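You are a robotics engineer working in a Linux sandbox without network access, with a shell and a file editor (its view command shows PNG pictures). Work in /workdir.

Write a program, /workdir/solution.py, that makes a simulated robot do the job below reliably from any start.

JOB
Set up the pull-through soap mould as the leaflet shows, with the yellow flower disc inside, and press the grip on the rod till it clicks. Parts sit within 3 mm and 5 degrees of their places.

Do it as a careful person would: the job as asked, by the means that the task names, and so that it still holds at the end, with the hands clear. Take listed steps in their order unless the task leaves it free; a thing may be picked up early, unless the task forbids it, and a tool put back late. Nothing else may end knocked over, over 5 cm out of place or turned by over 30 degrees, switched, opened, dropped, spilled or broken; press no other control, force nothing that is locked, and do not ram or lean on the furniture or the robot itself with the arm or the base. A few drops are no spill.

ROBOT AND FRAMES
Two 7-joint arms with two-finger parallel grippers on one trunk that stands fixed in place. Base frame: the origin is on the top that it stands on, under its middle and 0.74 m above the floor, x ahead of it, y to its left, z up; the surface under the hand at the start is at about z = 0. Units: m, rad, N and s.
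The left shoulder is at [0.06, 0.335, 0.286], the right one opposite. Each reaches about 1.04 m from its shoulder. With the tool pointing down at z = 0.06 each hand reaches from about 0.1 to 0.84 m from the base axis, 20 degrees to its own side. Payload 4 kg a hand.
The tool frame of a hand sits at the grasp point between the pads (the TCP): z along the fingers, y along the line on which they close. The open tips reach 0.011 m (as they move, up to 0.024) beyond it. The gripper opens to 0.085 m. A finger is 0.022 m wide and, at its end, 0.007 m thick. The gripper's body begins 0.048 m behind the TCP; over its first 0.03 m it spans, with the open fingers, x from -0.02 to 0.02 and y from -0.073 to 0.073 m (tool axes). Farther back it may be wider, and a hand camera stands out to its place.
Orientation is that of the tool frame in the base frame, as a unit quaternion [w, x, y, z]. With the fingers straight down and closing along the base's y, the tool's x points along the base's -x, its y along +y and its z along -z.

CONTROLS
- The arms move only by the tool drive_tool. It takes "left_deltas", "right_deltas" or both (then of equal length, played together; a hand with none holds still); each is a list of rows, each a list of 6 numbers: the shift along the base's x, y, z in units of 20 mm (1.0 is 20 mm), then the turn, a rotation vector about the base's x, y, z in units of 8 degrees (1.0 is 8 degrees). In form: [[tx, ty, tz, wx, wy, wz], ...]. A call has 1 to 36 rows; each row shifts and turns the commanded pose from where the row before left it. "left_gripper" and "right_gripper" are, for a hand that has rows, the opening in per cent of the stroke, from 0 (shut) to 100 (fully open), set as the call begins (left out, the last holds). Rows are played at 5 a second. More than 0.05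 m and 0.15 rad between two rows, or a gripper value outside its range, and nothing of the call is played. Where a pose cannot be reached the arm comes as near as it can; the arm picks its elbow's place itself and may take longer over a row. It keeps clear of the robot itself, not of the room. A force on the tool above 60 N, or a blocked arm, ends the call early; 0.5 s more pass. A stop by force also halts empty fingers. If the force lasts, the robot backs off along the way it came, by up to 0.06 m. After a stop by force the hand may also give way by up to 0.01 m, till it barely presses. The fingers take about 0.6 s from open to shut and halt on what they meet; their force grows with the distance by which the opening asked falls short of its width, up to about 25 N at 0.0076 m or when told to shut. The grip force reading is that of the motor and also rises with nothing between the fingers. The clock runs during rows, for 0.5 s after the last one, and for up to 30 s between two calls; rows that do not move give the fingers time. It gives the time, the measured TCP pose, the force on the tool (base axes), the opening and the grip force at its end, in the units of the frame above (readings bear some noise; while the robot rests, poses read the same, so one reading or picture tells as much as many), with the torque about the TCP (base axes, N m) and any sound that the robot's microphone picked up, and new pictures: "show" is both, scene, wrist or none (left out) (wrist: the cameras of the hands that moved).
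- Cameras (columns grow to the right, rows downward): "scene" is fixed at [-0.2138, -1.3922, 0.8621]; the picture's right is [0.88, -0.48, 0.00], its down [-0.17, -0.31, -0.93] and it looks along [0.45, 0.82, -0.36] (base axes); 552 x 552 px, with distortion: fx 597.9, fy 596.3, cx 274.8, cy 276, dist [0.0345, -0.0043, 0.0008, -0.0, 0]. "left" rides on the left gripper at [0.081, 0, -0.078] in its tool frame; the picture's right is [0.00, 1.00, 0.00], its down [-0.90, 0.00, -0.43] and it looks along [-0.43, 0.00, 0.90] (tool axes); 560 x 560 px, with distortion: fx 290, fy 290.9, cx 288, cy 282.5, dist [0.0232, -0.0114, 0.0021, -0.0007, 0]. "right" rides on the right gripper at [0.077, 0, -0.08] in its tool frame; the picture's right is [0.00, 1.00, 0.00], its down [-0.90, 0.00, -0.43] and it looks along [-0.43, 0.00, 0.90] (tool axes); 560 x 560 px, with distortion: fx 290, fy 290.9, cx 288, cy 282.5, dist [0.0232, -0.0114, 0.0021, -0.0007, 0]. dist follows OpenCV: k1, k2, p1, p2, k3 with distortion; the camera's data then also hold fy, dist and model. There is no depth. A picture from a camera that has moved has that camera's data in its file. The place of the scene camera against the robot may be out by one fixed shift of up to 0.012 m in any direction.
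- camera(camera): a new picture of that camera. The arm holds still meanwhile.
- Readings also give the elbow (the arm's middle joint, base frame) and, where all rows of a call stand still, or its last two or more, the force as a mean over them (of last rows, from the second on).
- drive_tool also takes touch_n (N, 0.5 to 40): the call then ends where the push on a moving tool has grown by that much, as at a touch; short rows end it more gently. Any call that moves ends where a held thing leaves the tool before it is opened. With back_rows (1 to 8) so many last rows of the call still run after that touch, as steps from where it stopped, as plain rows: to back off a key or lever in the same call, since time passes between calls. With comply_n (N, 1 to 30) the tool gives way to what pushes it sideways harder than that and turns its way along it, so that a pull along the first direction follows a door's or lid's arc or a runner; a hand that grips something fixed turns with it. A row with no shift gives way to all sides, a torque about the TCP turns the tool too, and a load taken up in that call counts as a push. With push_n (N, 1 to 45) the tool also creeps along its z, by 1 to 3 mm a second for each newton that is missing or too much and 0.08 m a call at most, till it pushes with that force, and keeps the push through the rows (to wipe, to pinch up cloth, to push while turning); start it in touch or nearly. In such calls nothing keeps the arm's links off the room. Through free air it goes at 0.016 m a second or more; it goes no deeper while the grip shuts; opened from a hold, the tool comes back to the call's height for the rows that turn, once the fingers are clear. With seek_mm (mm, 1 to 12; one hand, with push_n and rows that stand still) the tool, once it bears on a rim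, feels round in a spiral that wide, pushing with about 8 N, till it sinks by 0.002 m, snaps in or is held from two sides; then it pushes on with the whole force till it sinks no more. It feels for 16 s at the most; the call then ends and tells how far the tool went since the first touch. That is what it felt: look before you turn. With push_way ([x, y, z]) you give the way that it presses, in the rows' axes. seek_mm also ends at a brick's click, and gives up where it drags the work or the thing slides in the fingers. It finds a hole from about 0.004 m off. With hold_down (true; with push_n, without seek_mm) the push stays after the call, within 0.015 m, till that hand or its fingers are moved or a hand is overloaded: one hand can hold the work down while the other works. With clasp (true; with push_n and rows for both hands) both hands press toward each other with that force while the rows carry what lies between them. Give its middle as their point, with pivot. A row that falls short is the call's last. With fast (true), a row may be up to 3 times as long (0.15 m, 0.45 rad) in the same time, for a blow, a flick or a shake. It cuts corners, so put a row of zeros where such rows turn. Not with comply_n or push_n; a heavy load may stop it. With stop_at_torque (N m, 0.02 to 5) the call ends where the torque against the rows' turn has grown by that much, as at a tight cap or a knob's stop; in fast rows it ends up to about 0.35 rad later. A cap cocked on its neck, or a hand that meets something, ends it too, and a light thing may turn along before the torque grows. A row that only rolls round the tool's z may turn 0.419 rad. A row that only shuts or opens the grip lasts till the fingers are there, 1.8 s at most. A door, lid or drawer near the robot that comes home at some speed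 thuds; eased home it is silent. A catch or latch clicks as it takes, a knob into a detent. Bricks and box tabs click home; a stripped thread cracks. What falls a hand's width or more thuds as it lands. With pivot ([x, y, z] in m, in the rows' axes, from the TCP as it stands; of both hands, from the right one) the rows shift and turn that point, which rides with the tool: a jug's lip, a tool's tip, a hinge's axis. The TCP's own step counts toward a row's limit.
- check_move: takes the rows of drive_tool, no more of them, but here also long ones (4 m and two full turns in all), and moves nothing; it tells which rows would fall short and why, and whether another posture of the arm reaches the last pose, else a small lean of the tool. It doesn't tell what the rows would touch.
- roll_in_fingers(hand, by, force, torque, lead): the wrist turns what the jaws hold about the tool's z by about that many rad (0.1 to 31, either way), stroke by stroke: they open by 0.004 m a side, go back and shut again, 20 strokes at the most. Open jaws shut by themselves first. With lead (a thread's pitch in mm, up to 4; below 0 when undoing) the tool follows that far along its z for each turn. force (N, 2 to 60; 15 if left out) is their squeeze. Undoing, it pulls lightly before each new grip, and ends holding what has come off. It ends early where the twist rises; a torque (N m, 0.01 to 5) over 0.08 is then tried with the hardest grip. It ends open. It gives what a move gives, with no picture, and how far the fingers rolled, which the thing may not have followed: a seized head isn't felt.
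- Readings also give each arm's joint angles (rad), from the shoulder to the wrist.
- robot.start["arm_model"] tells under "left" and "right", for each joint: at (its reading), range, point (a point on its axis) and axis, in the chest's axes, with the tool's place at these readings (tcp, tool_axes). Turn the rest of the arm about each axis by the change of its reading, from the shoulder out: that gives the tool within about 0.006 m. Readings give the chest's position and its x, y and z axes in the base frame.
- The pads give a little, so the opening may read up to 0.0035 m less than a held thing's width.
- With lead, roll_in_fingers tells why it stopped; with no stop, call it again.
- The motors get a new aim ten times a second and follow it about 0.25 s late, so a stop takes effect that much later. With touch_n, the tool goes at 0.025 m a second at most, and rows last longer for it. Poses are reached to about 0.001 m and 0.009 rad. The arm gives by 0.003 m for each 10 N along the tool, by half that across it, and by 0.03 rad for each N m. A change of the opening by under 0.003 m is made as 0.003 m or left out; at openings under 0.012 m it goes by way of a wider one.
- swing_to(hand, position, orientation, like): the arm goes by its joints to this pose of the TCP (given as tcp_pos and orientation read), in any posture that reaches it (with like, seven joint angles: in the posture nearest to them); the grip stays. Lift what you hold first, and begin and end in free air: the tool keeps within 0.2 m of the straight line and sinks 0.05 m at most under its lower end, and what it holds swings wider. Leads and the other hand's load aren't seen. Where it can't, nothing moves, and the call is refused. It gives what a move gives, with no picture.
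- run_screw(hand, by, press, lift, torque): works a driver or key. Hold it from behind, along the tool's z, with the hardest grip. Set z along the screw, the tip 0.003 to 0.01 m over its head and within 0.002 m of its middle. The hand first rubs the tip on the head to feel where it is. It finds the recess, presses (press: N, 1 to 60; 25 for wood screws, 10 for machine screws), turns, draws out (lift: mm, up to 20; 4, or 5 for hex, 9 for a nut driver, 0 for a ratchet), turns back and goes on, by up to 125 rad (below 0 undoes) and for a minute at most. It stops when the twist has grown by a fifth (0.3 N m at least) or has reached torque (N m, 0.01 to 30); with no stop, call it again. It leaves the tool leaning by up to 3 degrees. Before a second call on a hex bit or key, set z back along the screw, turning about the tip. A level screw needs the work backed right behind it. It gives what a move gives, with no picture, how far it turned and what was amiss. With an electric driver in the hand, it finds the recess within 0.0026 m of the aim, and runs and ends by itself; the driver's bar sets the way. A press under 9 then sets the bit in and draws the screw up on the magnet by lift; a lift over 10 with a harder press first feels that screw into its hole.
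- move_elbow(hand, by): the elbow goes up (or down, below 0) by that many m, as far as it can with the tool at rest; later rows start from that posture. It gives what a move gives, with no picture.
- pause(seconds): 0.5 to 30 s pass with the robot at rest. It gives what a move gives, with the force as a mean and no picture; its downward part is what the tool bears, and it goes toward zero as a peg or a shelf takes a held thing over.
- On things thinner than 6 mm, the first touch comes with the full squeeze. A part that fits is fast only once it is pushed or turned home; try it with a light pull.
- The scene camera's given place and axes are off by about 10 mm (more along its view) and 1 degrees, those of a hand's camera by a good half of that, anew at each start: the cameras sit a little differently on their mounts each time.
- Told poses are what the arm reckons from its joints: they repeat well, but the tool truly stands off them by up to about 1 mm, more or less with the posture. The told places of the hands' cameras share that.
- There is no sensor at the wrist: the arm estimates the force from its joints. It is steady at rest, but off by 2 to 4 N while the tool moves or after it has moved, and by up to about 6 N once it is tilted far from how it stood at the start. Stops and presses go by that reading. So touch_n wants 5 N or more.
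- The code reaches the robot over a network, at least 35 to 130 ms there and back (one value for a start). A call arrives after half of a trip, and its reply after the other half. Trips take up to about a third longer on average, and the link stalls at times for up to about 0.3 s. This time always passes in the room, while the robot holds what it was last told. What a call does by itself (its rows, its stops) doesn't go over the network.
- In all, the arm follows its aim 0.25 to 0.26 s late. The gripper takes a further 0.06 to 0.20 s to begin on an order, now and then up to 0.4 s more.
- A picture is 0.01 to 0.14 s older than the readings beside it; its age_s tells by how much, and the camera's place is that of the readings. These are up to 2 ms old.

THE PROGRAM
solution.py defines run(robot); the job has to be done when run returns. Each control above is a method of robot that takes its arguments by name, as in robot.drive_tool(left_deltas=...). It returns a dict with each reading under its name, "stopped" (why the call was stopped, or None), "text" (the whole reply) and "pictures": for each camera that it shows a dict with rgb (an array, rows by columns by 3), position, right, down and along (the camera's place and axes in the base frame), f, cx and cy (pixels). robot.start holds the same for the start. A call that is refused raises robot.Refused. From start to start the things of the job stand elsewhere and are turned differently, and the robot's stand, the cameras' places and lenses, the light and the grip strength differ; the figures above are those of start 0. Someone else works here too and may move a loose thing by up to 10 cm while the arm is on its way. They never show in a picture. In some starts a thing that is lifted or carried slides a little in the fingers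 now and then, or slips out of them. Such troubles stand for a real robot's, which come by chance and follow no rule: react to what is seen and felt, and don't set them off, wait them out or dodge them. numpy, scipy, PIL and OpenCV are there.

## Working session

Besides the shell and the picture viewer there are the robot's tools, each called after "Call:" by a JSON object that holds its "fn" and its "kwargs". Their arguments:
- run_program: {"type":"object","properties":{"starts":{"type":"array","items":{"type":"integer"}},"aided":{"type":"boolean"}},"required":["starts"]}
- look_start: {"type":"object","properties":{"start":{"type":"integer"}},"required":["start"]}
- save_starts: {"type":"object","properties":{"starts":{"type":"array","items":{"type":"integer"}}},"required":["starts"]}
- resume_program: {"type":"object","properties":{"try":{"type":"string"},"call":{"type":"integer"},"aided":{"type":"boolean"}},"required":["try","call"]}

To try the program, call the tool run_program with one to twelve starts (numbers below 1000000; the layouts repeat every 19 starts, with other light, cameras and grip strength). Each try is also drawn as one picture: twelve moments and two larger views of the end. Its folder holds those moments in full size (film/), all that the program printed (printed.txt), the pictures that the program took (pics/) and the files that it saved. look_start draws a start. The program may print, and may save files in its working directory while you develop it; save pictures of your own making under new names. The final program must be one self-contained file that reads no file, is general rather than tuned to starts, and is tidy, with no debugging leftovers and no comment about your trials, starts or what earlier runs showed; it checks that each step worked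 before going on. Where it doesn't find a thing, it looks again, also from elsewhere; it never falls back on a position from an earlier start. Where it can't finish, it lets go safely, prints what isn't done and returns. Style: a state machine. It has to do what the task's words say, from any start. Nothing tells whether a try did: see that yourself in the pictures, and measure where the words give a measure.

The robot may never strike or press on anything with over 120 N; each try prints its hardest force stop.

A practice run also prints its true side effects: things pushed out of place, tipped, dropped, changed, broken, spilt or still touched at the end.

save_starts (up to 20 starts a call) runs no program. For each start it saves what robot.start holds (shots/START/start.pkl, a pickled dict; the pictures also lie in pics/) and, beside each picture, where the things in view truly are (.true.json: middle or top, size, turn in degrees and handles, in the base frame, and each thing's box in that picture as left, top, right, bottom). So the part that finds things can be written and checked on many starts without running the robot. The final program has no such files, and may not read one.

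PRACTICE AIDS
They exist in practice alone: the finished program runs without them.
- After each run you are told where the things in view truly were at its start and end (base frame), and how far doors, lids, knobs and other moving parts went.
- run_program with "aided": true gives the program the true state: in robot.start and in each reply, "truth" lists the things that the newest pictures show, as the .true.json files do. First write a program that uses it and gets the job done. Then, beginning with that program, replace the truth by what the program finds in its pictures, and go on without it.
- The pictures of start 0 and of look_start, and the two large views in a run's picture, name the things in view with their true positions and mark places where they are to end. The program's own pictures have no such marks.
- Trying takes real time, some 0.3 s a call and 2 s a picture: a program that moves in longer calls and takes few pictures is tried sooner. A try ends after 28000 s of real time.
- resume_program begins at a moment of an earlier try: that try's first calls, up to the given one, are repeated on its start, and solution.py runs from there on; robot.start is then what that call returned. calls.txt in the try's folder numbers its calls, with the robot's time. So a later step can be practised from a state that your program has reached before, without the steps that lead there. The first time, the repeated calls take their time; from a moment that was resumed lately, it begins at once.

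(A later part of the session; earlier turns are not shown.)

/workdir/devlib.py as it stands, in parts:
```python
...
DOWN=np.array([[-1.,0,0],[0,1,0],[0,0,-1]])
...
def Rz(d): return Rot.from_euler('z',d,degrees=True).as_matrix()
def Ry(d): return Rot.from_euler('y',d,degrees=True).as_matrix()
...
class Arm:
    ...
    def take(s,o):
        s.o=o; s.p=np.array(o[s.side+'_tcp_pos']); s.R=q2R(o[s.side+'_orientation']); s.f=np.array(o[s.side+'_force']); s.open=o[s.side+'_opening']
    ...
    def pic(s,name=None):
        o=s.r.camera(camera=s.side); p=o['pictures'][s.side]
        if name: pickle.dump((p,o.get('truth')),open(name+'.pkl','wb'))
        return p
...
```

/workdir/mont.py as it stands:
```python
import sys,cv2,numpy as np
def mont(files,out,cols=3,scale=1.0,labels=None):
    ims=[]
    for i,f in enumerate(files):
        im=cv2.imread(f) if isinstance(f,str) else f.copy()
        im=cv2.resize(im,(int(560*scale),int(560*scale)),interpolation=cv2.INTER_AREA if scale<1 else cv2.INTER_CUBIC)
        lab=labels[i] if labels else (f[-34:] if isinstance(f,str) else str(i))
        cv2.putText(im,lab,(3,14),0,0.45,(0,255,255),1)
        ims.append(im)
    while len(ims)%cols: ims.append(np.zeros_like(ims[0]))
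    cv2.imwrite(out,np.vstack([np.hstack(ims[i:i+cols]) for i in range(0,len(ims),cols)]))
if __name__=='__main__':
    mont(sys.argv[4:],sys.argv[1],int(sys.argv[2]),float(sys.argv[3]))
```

Call:
{"fn": "run_program", "kwargs": {"starts": [6], "aided": true}}

```text
start 6: the program ran to its end; ended at 198 s after 108 calls; force stops 0; side effects: pressed on wallcase1 with the arm or base; picture: runs/006_start6/film.png
truly, at the start (base frame, m): column mould foot middle [0.269, 0.071, 0.028], turned -90.0 degrees; mould end cap middle [0.401, 0.208, 0.023], turned -143.0 degrees; pull rod middle [0.424, -0.106, 0.032], turned 0.0 degrees; flower pattern disc middle [0.2, 0.282, 0.018], turned 12.0 degrees; mould pipe middle [0.371, 0.312, 0.069], turned 61.0 degrees; guide collar middle [0.224, -0.034, 0.018], turned 112.0 degrees; pouring spout middle [0.356, -0.159, 0.033], turned 7.0 degrees; rod grip middle [0.354, -0.018, 0.022], turned 89.0 degrees; leaflet middle [0.58, 0.085, 0.133], turned -90.0 degrees; star pattern disc middle [0.284, 0.174, 0.018], turned -90.0 degrees; column mould kit board middle [0.329, 0.071, 0.018], turned -90.0 degrees; wheel pattern disc middle [0.283, 0.318, 0.018], turned -90.0 degrees; leaflet middle [0.556, 0.085, 0.773], turned 90.0 degrees
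truly, at the end (base frame, m): column mould foot middle [0.269, 0.071, 0.028], turned -90.0 degrees; mould end cap middle [0.4, 0.21, 0.023], turned -146.0 degrees; pull rod middle [0.424, -0.106, 0.032], turned 0.0 degrees; flower pattern disc middle [0.2, 0.282, 0.018], turned 12.0 degrees; mould pipe middle [0.371, 0.319, 0.069], turned 62.0 degrees; guide collar middle [0.224, -0.034, 0.018], turned 121.0 degrees; pouring spout middle [0.356, -0.159, 0.033], turned 8.0 degrees; rod grip middle [0.353, -0.017, 0.022], turned 88.0 degrees; column mould kit board middle [0.329, 0.071, 0.018], turned -90.0 degrees; leaflet middle [0.58, 0.085, 0.133], turned -90.0 degrees; star pattern disc middle [0.284, 0.174, 0.018], turned -90.0 degrees; wheel pattern disc middle [0.283, 0.318, 0.018], turned -90.0 degrees
  -0.0007  0.2908] -> [ 0.3295 -0.0005  0.2906] ang 0.15 F [-0.1 -3.9 -1.3] open 0.0853 stop None t 116.7
left go [ 0.224  -0.034   0.0375] -> [ 0.2243 -0.0334  0.0368] ang 0.36 F [1.9 1.2 0.8] open 0.0568 stop None t 126.6
left go [ 0.356 -0.159  0.064] -> [ 0.3564 -0.1586  0.0628] ang 0.36 F [1.4 1.3 0. ] open 0.0848 stop None t 134.9
left go [ 0.356 -0.159  0.064] -> [ 0.3567 -0.1587  0.0635] ang 0.36 F [1.5 1.7 0.7] open 0.0555 stop None t 136.7
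   !! ['stops so far: 1', 'stopped in row 10 (left hand): the arm was blocked (upper arm on something outside); the commanded pose is now the measured one']
left go [0.33   0.0942 0.2696] -> [0.3281 0.0731 0.2723] ang 3.46 F [-2.4 -1.4 -1.5] open 0.0555 stop stopped in row 10 (left hand): the arm was blocked (upper arm on something outside); the commanded pose is now the measured one t 142.8
   !! ['right hand out of reach, approached as far as the arm can: row 9 (row 9: joint 1 at its end (1 is at the shoulder); short by 0.014 m and 0.035 rad)', 'stops so far: 1']
right go [0.33   0.0804 0.3328] -> [ 0.3206 -0.0789  0.3383] ang 30.42 F [0.4 0.1 1.4] open 0.0853 stop None t 145.4
right go [0.33   0.02   0.3147] -> [0.3292 0.0201 0.3148] ang 0.42 F [ 0.3 -3.1 -0.7] open 0.0853 stop None t 147.6
right go [ 0.33   -0.0007  0.2908] -> [ 0.3285 -0.0013  0.2905] ang 0.43 F [ 0.1 -2.8 -1.2] open 0.0853 stop None t 149.5
left go [ 0.356  -0.159   0.0645] -> [ 0.3553 -0.1589  0.0645] ang 0.14 F [ 0.5  0.5 -0.7] open 0.0555 stop None t 160.1
left go [ 0.354 -0.018  0.046] -> [ 0.3537 -0.0178  0.0463] ang 0.14 F [ 0.4  0.4 -0.2] open 0.0853 stop None t 170.2
left go [ 0.354 -0.018  0.046] -> [ 0.3539 -0.0179  0.0467] ang 0.24 F [0.4 0.5 0.3] open 0.022 stop None t 172.2
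left go [0.33   0.0764 0.2664] -> [0.3296 0.0764 0.2663] ang 0.21 F [-1.8 -1.2 -2.2] open 0.022 stop None t 177.9
   !! ['right hand out of reach, approached as far as the arm can: row 9 (row 9: joint 1 at its end (1 is at the shoulder); short by 0.013 m and 0.052 rad)', 'stops so far: 1']
right go [0.33   0.0804 0.3328] -> [ 0.3209 -0.0793  0.3383] ang 30.55 F [ 1.2 -0.6  0.1] open 0.0853 stop None t 180.5
right go [0.33   0.02   0.3147] -> [0.3297 0.02   0.3153] ang 0.32 F [ 0.7 -2.5 -0.5] open 0.0853 stop None t 182.7
right go [ 0.33   -0.0007  0.2908] -> [ 0.3297 -0.0008  0.2915] ang 0.15 F [ 0.2 -2.9 -1.9] open 0.0853 stop None t 184.4
left go [ 0.354  -0.018   0.0465] -> [ 0.3532 -0.0174  0.0464] ang 0.18 F [0.4 1.3 1.6] open 0.022 stop None t 193.8
```

```bash
cd /workdir; grep -n '!!' runs/006*/printed.txt | cut -c1-170 | head -8; grep open runs/006*/printed.txt | awk '{for(i=1;i<=NF;i++) if($i=="open") print $(i+1)}' | uniq | tr '\n' ' '; python3 - <<'E'
import cv2,glob,pickle
from mont import mont
ims=[];lab=[]
for n in ('pipe','cap','disc','collar','spout','grip'):
    for k in ('own','side','obl','bot'):
        p,t=pickle.load(open(f'runs/006_start6/{n}_{k}.pkl','rb'))
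        im=cv2.convertScaleAbs(p['rgb'][:,:,::-1],alpha=1.5)
        im=im[220:500,148:428] if k=='own' else im[130:410,148:428]
        ims.append(im);lab.append(n+k)
mont(ims[:12],'v/a.png',4,0.85,lab[:12]);mont(ims[12:],'v/b.png',4,0.85,lab[12:])
E
```

```text
4:   !! ['right hand out of reach, approached as far as the arm can: row 9 (row 9: joint 1 at its end (1 is at the shoulder); short by 0.014 m and 0.052 rad)']
12:   !! ['right hand out of reach, approached as far as the arm can: row 9 (row 9: joint 1 at its end (1 is at the shoulder); short by 0.014 m and 0.052 rad)']
17:   !! ['left hand out of reach, approached as far as the arm can: row 4 (row 4: joint 4 at its end (1 is at the shoulder); short by 0.015 m and 0.0 rad)']
21:   !! ['right hand out of reach, approached as far as the arm can: row 9 (row 9: joint 1 at its end (1 is at the shoulder); short by 0.013 m and 0.035 rad)']
25:   !! ['left hand out of reach, approached as far as the arm can: row 7 (row 7: joint 4 at its end (1 is at the shoulder); short by 0.014 m and 0.0 rad)']
30:   !! ['right hand out of reach, approached as far as the arm can: row 9 (row 9: joint 1 at its end (1 is at the shoulder); short by 0.013 m and 0.052 rad)']
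37:   !! ['stops so far: 1', 'stopped in row 10 (left hand): the arm was blocked (upper arm on something outside); the commanded pose is now the measured one']
39:   !! ['right hand out of reach, approached as far as the arm can: row 9 (row 9: joint 1 at its end (1 is at the shoulder); short by 0.014 m and 0.035 rad)', 'stops so
0.0853 0.0496 0.0853 0.0496 0.0853 0.0564 0.0853 0.056 0.0853 0.0 0.0853 0.0 0.0853 0.0572 0.0853 0.0568 0.0848 0.0555 0.0853 0.0555 0.0853 0.022 0.0853 0.022 
```

View /workdir/v/a.png

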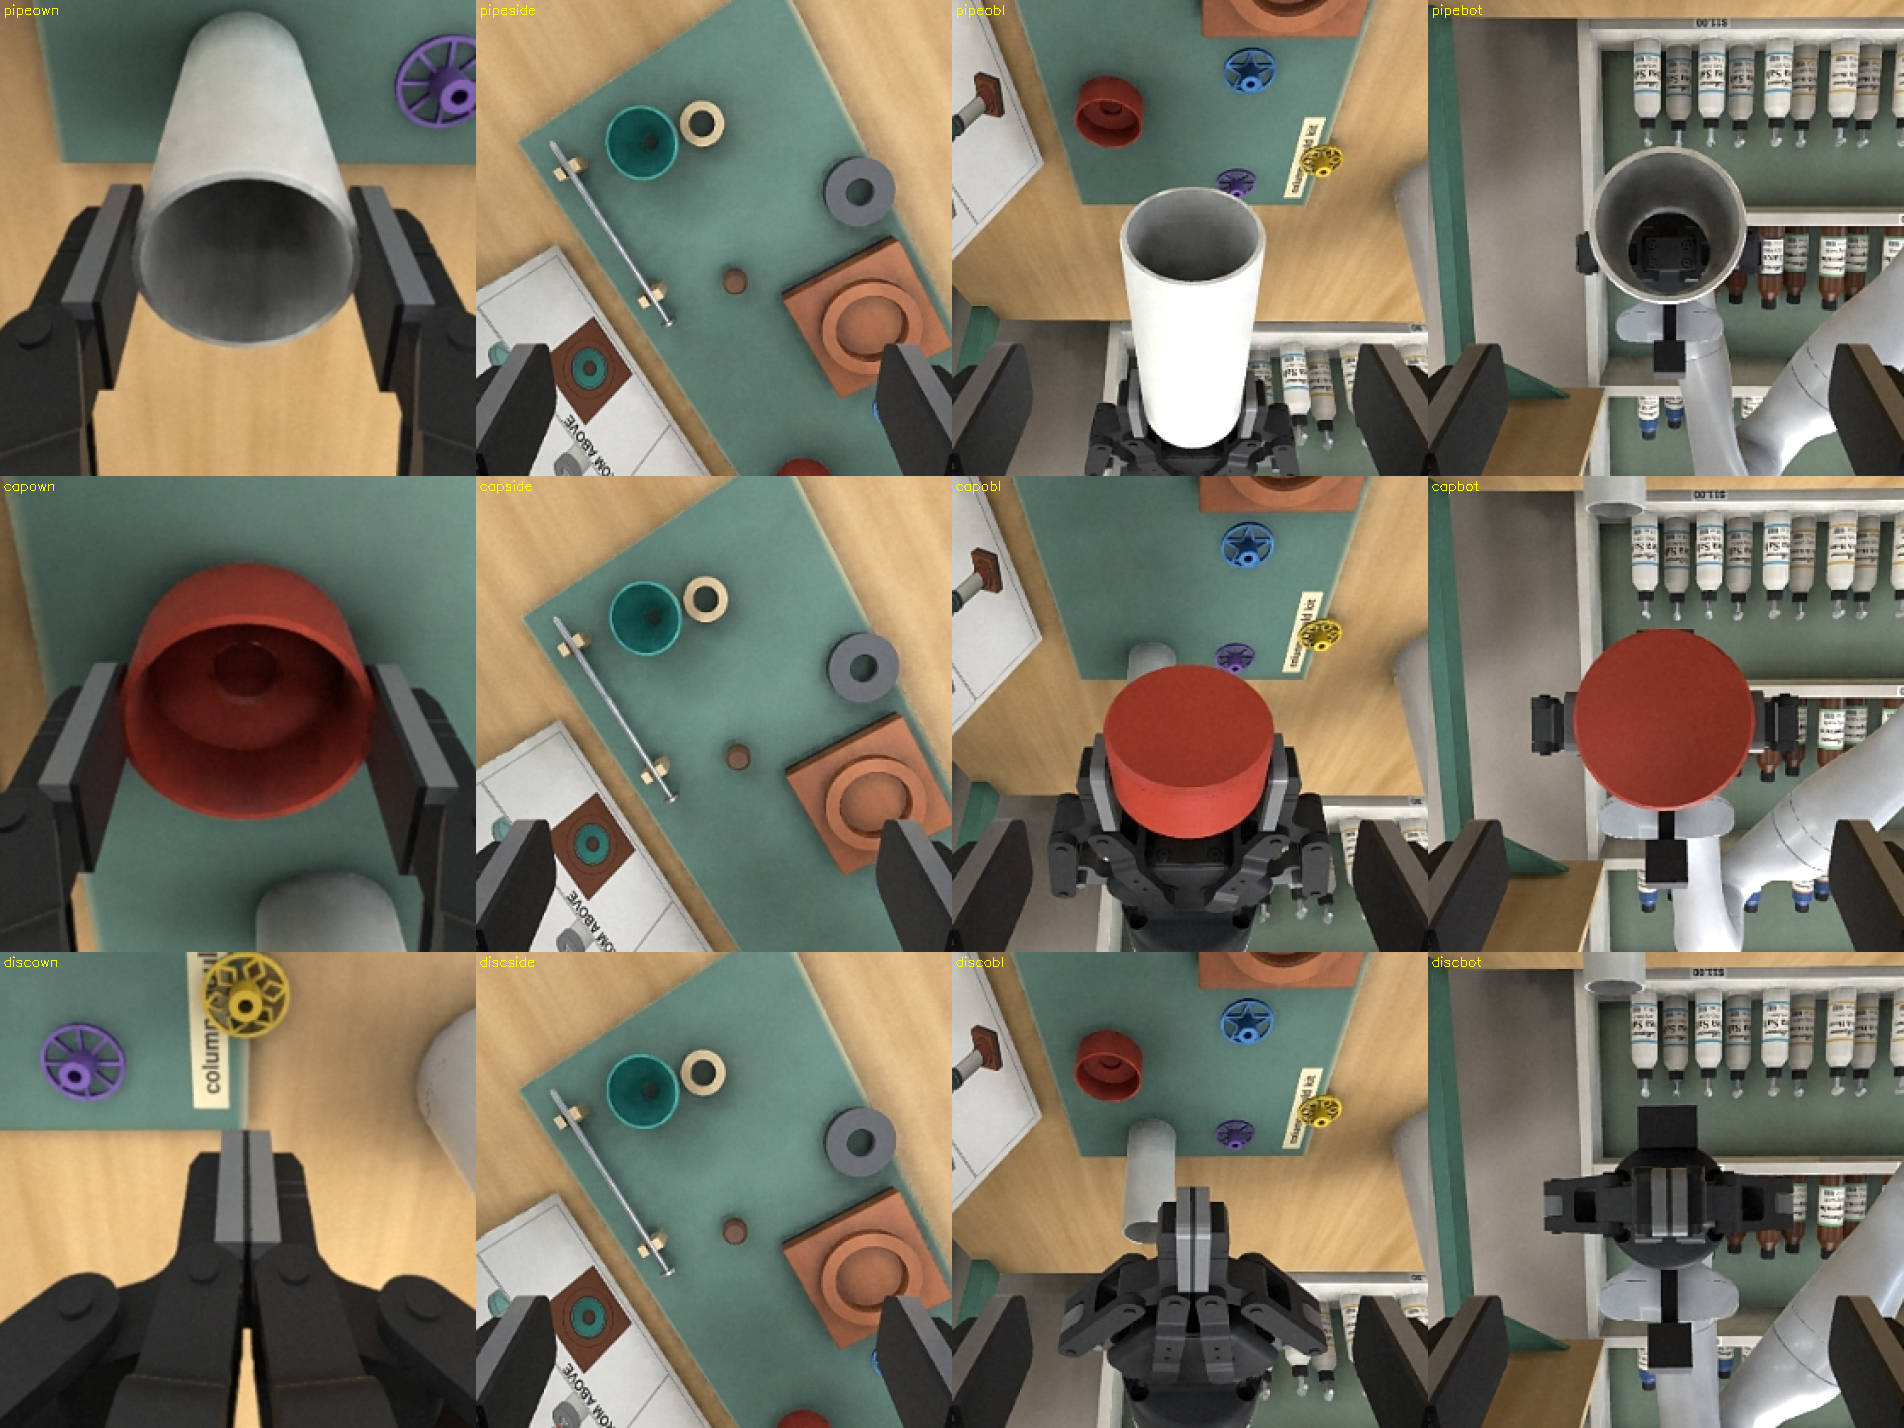

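View /workdir/v/b.png

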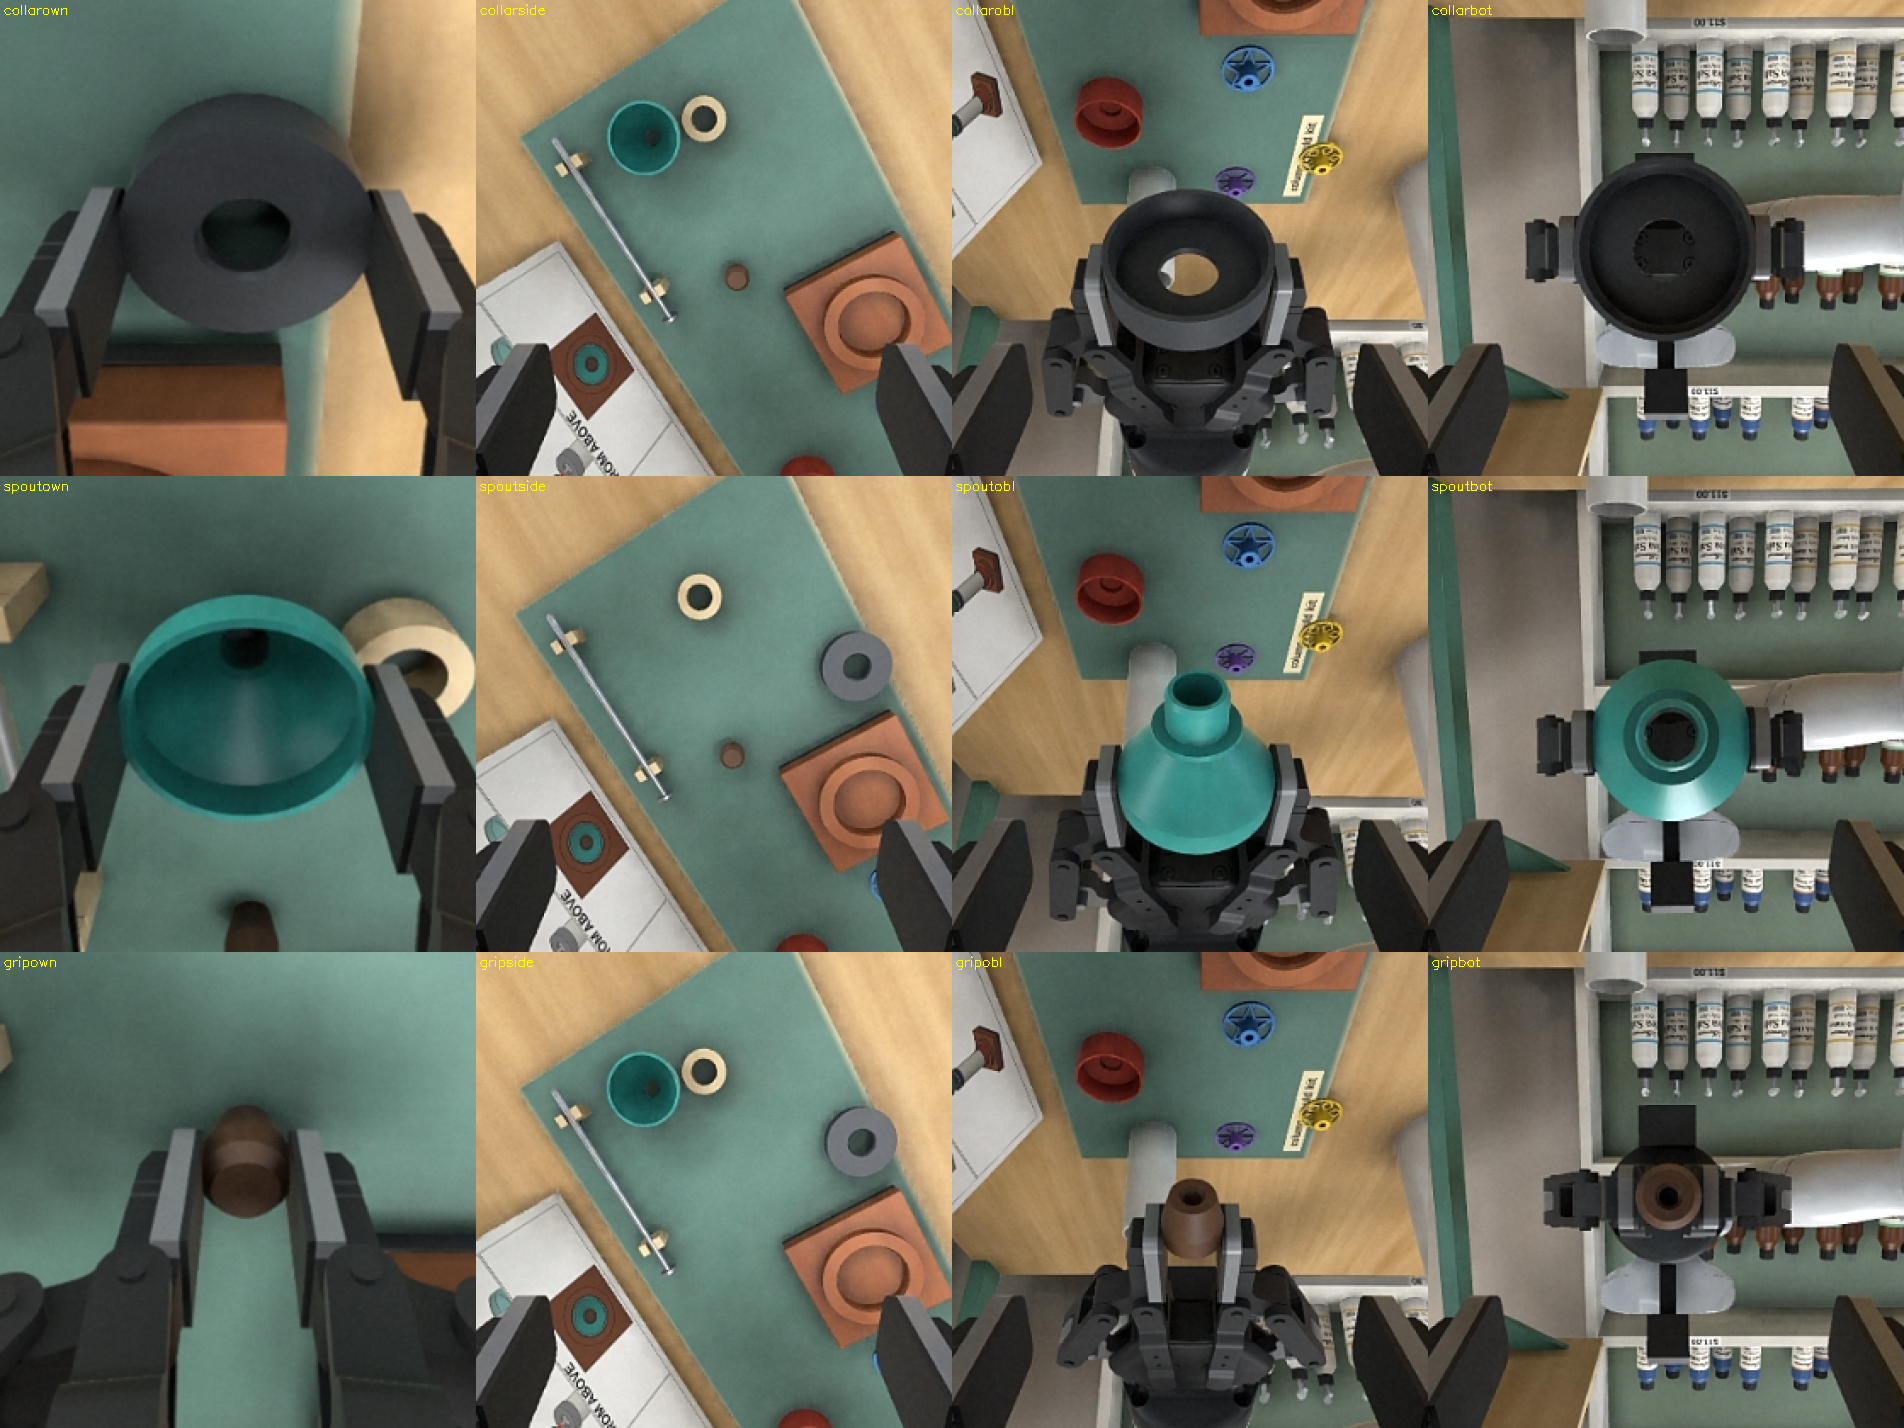

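```bash
cd /workdir; python3 - <<'E'
import cv2,glob,pickle
from mont import mont
ims=[cv2.imread(f'shots/{s}/pics/000_scene.png') for s in (5,9,17,10,11,6)]
ims=[cv2.copyMakeBorder(i,0,8,0,8,cv2.BORDER_CONSTANT) for i in ims]
mont(ims,'v/a.png',3,1,[str(s) for s in (5,9,17,10,11,6)])
E
```

```text
(no output)
```

View /workdir/v/a.png

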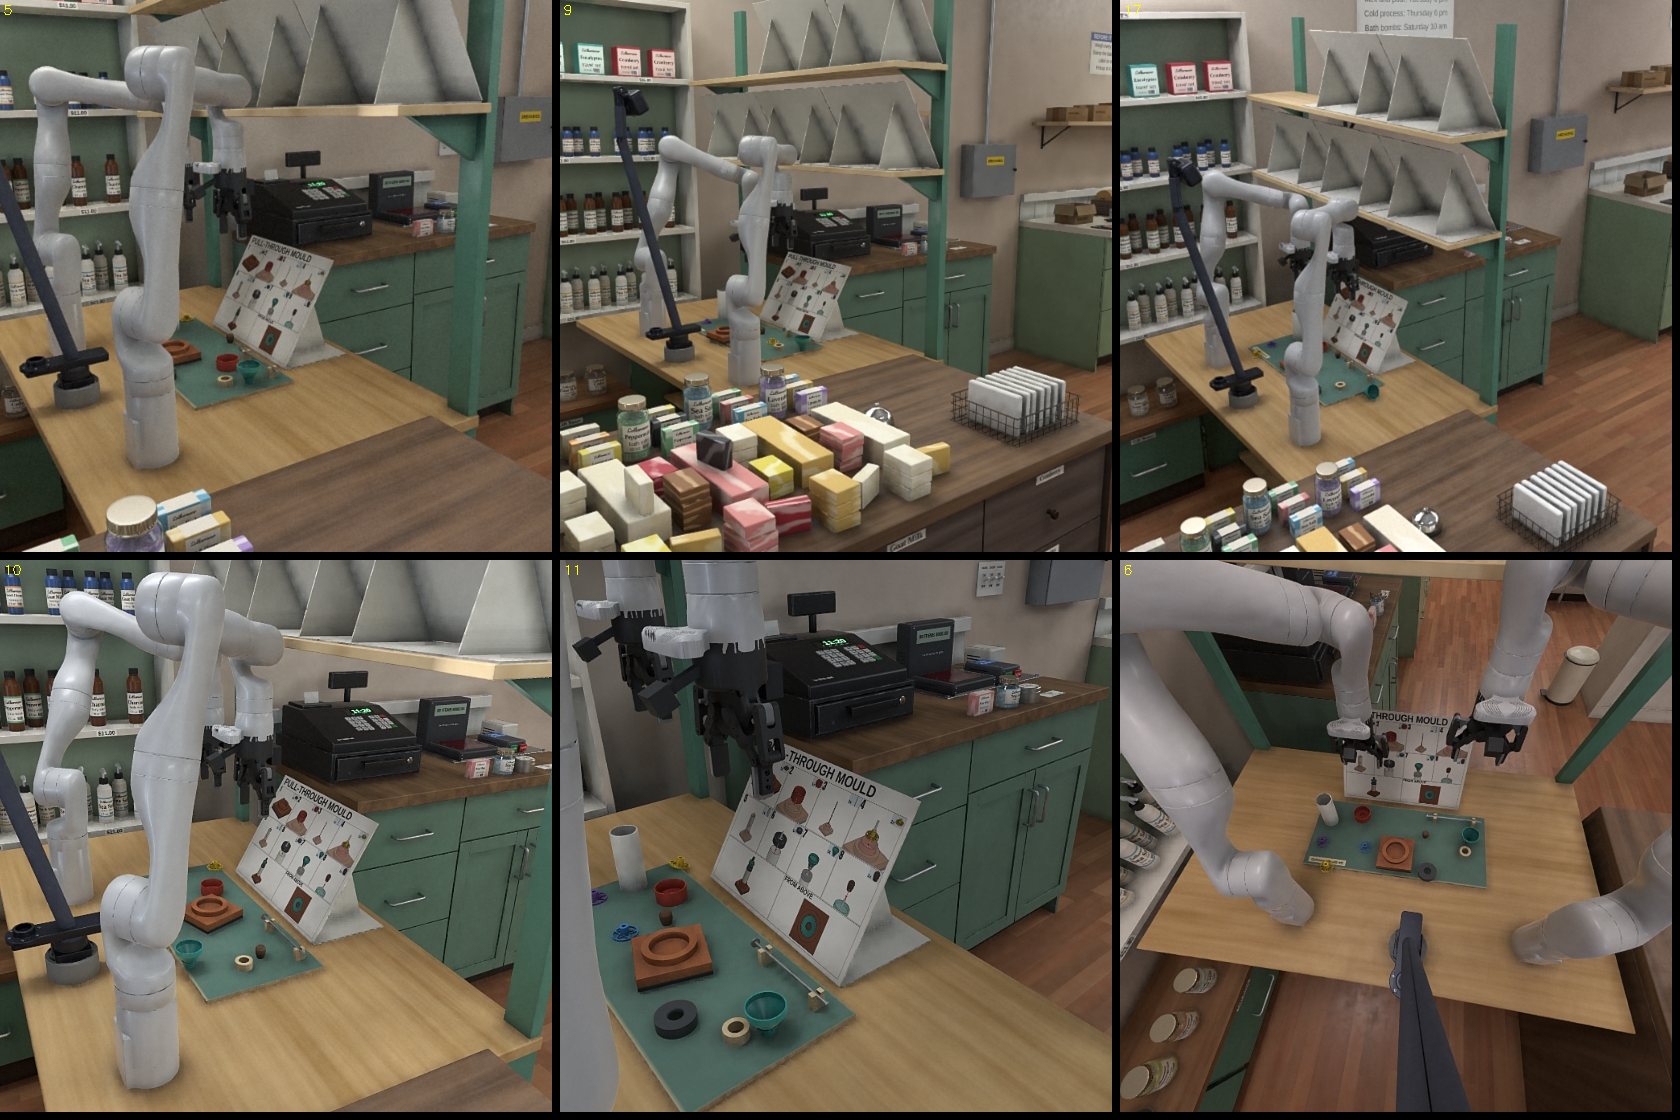

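```bash
cd /workdir; cat > tri.py <<'E'
import pickle,numpy as np,cv2
def ray(p,u):
    K=np.array([[p['f'],0,p['cx']],[0,p['fy'],p['cy']],[0,0,1]])
    x,y=cv2.undistortPoints(np.array([[u]],float),K,np.array(p['dist']))[0,0]
    d=p['right']*x+p['down']*y+p['along']; return p['position'],d/np.linalg.norm(d)
def tri(rs):
    A=sum(np.eye(3)-np.outer(d,d) for o,d in rs); b=sum((np.eye(3)-np.outer(d,d))@o for o,d in rs)
    X=np.linalg.solve(A,b); return np.round(X,3),[round(float(np.linalg.norm(np.cross(X-o,d))),3) for o,d in rs]
S={s:pickle.load(open(f'shots/{s}/start.pkl','rb'))['pictures']['scene'] for s in range(19)}
def T(**k): return tri([ray(S[int(s[1:])],u) for s,u in k.items()])
def onz(s,u,z):
    o,d=ray(S[s],u); return np.round(o+d*(z-o[2])/d[2],3)
if __name__=='__main__':
    print('shelf front right',T(s5=(388,108),s9=(308,174),s17=(326,248),s0=(381,185),s10=(483,110)))
    print('shelf back right',T(s5=(488,107),s9=(381,171),s17=(377,237),s0=(472,174)))
    print('case shelf end',T(s9=(136,143),s17=(137,160),s5=(143,112),s10=(160,62)))
    print('tbar front',T(s5=(106,354),s9=(139,328),s17=(143,377),s6=(292,353)))
    print('mast top',T(s9=(75,100),s17=(65,170)))
    for u in ((20,390),(133,188),(515,472),(447,222),(440,220)): print('table',onz(6,u,0))
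    print('post',onz(5,(460,412),0),onz(5,(478,415),0),onz(6,(145,187),0))
    print('leaflet',T(s11=(360,238),s10=(378,260),s5=(333,258)),T(s11=(287,425),s10=(313,383),s5=(287,369)))
E
python3 tri.py
```

```text
shelf front right (array([ 0.317, -0.66 ,  0.649]), [0.019, 0.044, 0.024, 0.052, 0.009])
shelf back right (array([ 0.472, -0.722,  0.657]), [0.015, 0.006, 0.032, 0.034])
case shelf end (array([0.351, 0.527, 0.672]), [0.046, 0.044, 0.058, 0.012])
tbar front (array([ 0.061, -0.013,  0.076]), [0.031, 0.029, 0.069, 0.019])
mast top (array([-0.258, -0.282,  0.854]), [0.017, 0.017])
table [-0.102  0.704  0.   ]
table [0.676 0.722 0.   ]
table [-0.094 -0.564  0.   ]
table [ 0.678 -0.541  0.   ]
table [ 0.685 -0.517  0.   ]
post [ 0.713 -0.506  0.   ] [ 0.736 -0.535  0.   ] [0.689 0.676 0.   ]
leaflet (array([ 0.58 , -0.183,  0.312]), [0.011, 0.026, 0.021]) (array([ 0.462, -0.165,  0.051]), [0.019, 0.038, 0.025])
```

```bash
cd /workdir; cat > kin.py <<'E'
import numpy as np
from scipy.spatial.transform import Rotation as Rot
def skew(a): return np.array([[0,-a[2],a[1]],[a[2],0,-a[0]],[-a[1],a[0],0]])
class Kin:
    def __init__(s,start,side):
        m=start['arm_model'][side]; C=np.array(start['chest axes']).T; c=np.array(start['chest position'])
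        s.q0=np.array(m['at']); s.lim=np.array(m['range']); s.pt=np.array(m['point'])@C.T+c
        s.ax=np.array(m['axis'])@C.T; s.ax/=np.linalg.norm(s.ax,axis=1)[:,None]
        s.tcp=C@np.array(m['tcp'])+c; s.R=C@np.array(m['tool_axes']).T
        s.K=np.array([skew(a) for a in s.ax]); s.KK=s.K@s.K
    def fk(s,q):
        R=np.eye(3); t=np.zeros(3); P=np.empty((7,3)); A=np.empty((7,3)); d=q-s.q0
        Rs=np.eye(3)+np.sin(d)[:,None,None]*s.K+(1-np.cos(d))[:,None,None]*s.KK
        for i in range(7):
            P[i]=R@s.pt[i]+t; A[i]=R@s.ax[i]
            R=R@Rs[i]; t=P[i]-R@s.pt[i]
        return R@s.tcp+t,R@s.R,P,A
    def ik(s,q,p,R,it=8):
        for _ in range(it):
            x,X,P,A=s.fk(q)
            e=np.r_[p-x,Rot.from_matrix(R@X.T).as_rotvec()]
            if np.abs(e).max()<1e-4: break
            J=np.vstack([np.cross(A,x-P).T,A.T])
            q=np.clip(q+J.T@np.linalg.solve(J@J.T+1e-5*np.eye(6),e),s.lim[:,0],s.lim[:,1])
        return q,e
    def swivel(s,q):
        x,X,P,A=s.fk(q); u=P[5]-P[1]; u/=np.linalg.norm(u); e=P[3]-P[1]; e-=u*(u@e)
        up=np.array([0,0,1.])-u*u[2]; up/=np.linalg.norm(up)
        return np.degrees(np.arctan2(np.cross(up,e)@u,up@e))
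E
cat >> devlib.py <<'E'
def hand(az,tilt): return Rz(az-180)@Ry(-tilt)@DOWN
E
cat > solution.py <<'E'
import sys; sys.path.insert(0,'/workdir')
from devlib import *
from kin import *
def run(robot):
    log=[]
    for side,sg in (('left',1),('right',-1)):
        A=Arm(robot,side); K=Kin(robot.start,side)
        az,tl=180*sg,0
        def go(p,az2,tl2,n=None):
            nonlocal az,tl
            p0=A.cp.copy(); n=n or max(1,int(abs(az2-az)/30+0.99))
            for i in range(1,n+1):
                q=np.array(A.o[side+'_joint angles']); pa,Ra=A.cp.copy(),A.cR.copy()
                pp=p0+(np.array(p)-p0)*i/n; RR=hand(az+(az2-az)*i/n,tl+(tl2-tl)*i/n)
                o=A.go(pp,RR,verbose=False)
                w=Rot.from_matrix(RR@Ra.T).as_rotvec(); qq=q
                for k in range(1,11): qq,e=K.ik(qq,pa+(pp-pa)*k/10,Rot.from_rotvec(w*k/10).as_matrix()@Ra)
                q2=np.array(o[side+'_joint angles'])
                print(side[0],np.round(pp,2),round(az+(az2-az)*i/n),round(tl+(tl2-tl)*i/n),np.round(q2,2),'sw %.0f pred %.0f'%(K.swivel(q2),K.swivel(qq)),'fk',np.round((K.fk(q2)[0]-A.p)*1000,1),'t',o['t'])
                log.append((side,q,q2,pa,Ra,pp,RR))
            az,tl=az2,tl2
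        if side=='right': A.take(robot.pause(seconds=0.5))
        else:
            B=Arm(robot,'right'); B.go([0.3,-0.3,0.3])
        if side=='right': A.cp=np.array([0.3,-0.3,0.3]); A.cR=DOWN
        print(K.swivel(np.array(A.o[side+'_joint angles'])))
        go([0.36,0.2*sg,0.25],120*sg,0)
        go([0.3,0.08,0.25],60*sg,35)
        go([0.3,0.08,0.12],60*sg,35)
        go([0.3,0.08,0.12],60*sg,35)
        go([0.3,0.08,0.25],60*sg,35)
        go([0.3,0.25*sg,0.2],0,0)
        go([0.2,0.28*sg,0.15],-20*sg,20)
        go([0.3,0.3*sg,0.25],90*sg,0)
        for k in range(3): go([0.3,0.3*sg,0.25],90*sg,0)
        go([0.25,0.35*sg,0.25],90*sg,0)
        if side=='right':
            go([0.3,-0.2,0.3],-150,45);A.pic('a');go([0.35,-0.2,0.35],-150,70);A.pic('b');go([0.35,-0.05,0.42],-150,70);A.pic('c')
    pickle.dump((robot.start,log),open('log.pkl','wb'))
E
```

```text
(no output)
```

Call:
{"fn": "run_program", "kwargs": {"starts": [6]}}

```text
start 6: the program ran to its end; ended at 49 s after 45 calls; force stops 0; side effects: none; picture: runs/007_start6/film.png
truly, at the start (base frame, m): column mould foot middle [0.269, 0.071, 0.028], turned -90.0 degrees; mould end cap middle [0.401, 0.208, 0.023], turned -143.0 degrees; pull rod middle [0.424, -0.106, 0.032], turned 0.0 degrees; flower pattern disc middle [0.2, 0.282, 0.018], turned 12.0 degrees; mould pipe middle [0.371, 0.312, 0.069], turned 61.0 degrees; guide collar middle [0.224, -0.034, 0.018], turned 112.0 degrees; pouring spout middle [0.356, -0.159, 0.033], turned 7.0 degrees; rod grip middle [0.354, -0.018, 0.022], turned 89.0 degrees; leaflet middle [0.58, 0.085, 0.133], turned -90.0 degrees; star pattern disc middle [0.284, 0.174, 0.018], turned -90.0 degrees; column mould kit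 board middle [0.329, 0.071, 0.018], turned -90.0 degrees; wheel pattern disc middle [0.283, 0.318, 0.018], turned -90.0 degrees; leaflet middle [0.556, 0.085, 0.773], turned 90.0 degrees
truly, at the end (base frame, m): column mould foot middle [0.269, 0.071, 0.028], turned -90.0 degrees; mould end cap middle [0.401, 0.208, 0.023], turned -143.0 degrees; pull rod middle [0.424, -0.106, 0.032], turned 0.0 degrees; flower pattern disc middle [0.2, 0.282, 0.018], turned 12.0 degrees; mould pipe middle [0.371, 0.312, 0.069], turned 61.0 degrees; guide collar middle [0.224, -0.034, 0.018], turned 112.0 degrees; pouring spout middle [0.356, -0.159, 0.033], turned 7.0 degrees; rod grip middle [0.354, -0.018, 0.022], turned 89.0 degrees; wheel pattern disc middle [0.283, 0.318, 0.018], turned -90.0 degrees; star pattern disc middle [0.284, 0.174, 0.018], turned -90.0 degrees; column mould kit board middle [0.329, 0.071, 0.018], turned -90.0 degrees; leaflet middle [0.556, 0.085, 0.773], turned 90.0 degrees; leaflet middle [0.58, 0.085, 0.133], turned -90.0 degrees
(1 is at the shoulder); short by 0.023 m and 0.122 rad)']
r [ 0.2  -0.28  0.15] 20 20 [ 3.06 -1.48  0.93  1.99  1.24  1.58  3.06] sw 115 pred 172 fk [ 0.2  0.1 -0. ] t 34.2
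   !! ['right hand out of reach, approached as far as the arm can: row 1 (row 1: joint 1, 7 at its end (1 is at the shoulder); short by 0.009 m and 0.14 rad)']
r [ 0.3  -0.06  0.23] -8 15 [ 3.06 -1.48  0.93  1.99  1.23  1.58  3.06] sw 115 pred 143 fk [ 0.2 -0.  -0.2] t 35.0
   !! ['right hand out of reach, approached as far as the arm can: row 1 (row 1: joint 1, 7 at its end (1 is at the shoulder); short by 0.028 m and 0.122 rad)']
r [ 0.3  -0.14  0.24] -35 10 [ 3.06 -1.48  0.92  1.99  1.23  1.6   3.06] sw 116 pred 136 fk [0.3 0.2 0.4] t 35.8
   !! ['right hand out of reach, approached as far as the arm can: row 6 (row 6: joint 6, 7 at its end (1 is at the shoulder); short by 0.019 m and 0.035 rad)']
r [ 0.3  -0.22  0.24] -62 5 [ 2.83 -1.38  0.66  2.12  0.85  2.05  3.06] sw 125 pred 124 fk [ 0.2 -0.  -0.4] t 37.7
r [ 0.3  -0.3   0.25] -90 0 [ 2.45 -1.24  0.73  2.15  0.76  1.99  2.91] sw 112 pred 117 fk [ 0.3  0.2 -0.1] t 39.1
r [ 0.3  -0.3   0.25] -90 0 [ 2.46 -1.24  0.73  2.15  0.75  1.99  2.92] sw 112 pred 112 fk [-0.2 -0.  -0.2] t 40.0
r [ 0.3  -0.3   0.25] -90 0 [ 2.46 -1.24  0.73  2.15  0.75  1.99  2.92] sw 112 pred 112 fk [-0.2 -0.  -0.1] t 40.8
r [ 0.3  -0.3   0.25] -90 0 [ 2.46 -1.24  0.73  2.15  0.75  1.99  2.92] sw 112 pred 112 fk [-0.2 -0.  -0.1] t 41.6
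   !! ["right hand out of reach, approached as far as the arm can: row 2 (row 2: the arm would meet the robot's body; short by 0.024 m and 0.0 rad)"]
r [ 0.25 -0.35  0.25] -90 0 [ 2.32 -1.22  0.64  2.22  0.65  1.97  2.94] sw 116 pred 122 fk [-0.3  0.1 -0.5] t 42.6
r [ 0.28 -0.27  0.28] -120 22 [ 2.12 -1.18  0.53  2.29  0.76  1.62  2.53] sw 120 pred 121 fk [-0.2  0.  -0.4] t 44.2
   !! ['right hand out of reach, approached as far as the arm can: row 5 (row 5: joint 4 at its end (1 is at the shoulder); short by 0.005 m and 0.052 rad)']
r [ 0.3 -0.2  0.3] -150 45 [ 2.02 -0.88  0.34  2.53  1.01  1.29  1.72] sw 94 pred 75 fk [-0.  -0.1 -0.2] t 45.9
   !! ['right hand out of reach, approached as far as the arm can: row 1 (row 1: joint 4 at its end (1 is at the shoulder); short by 0.017 m and 0.105 rad)']
r [ 0.35 -0.2   0.35] -150 70 [ 2.18 -0.92  0.32  2.53  1.01  1.44  1.63] sw 105 pred 122 fk [-0.1  0.3  0.3] t 46.9
r [ 0.35 -0.05  0.42] -150 70 [ 2.32 -0.46  0.62  2.44  1.63  1.24  1.18] sw 30 pred 30 fk [ 0.   0.2 -0.3] t 49.0
```

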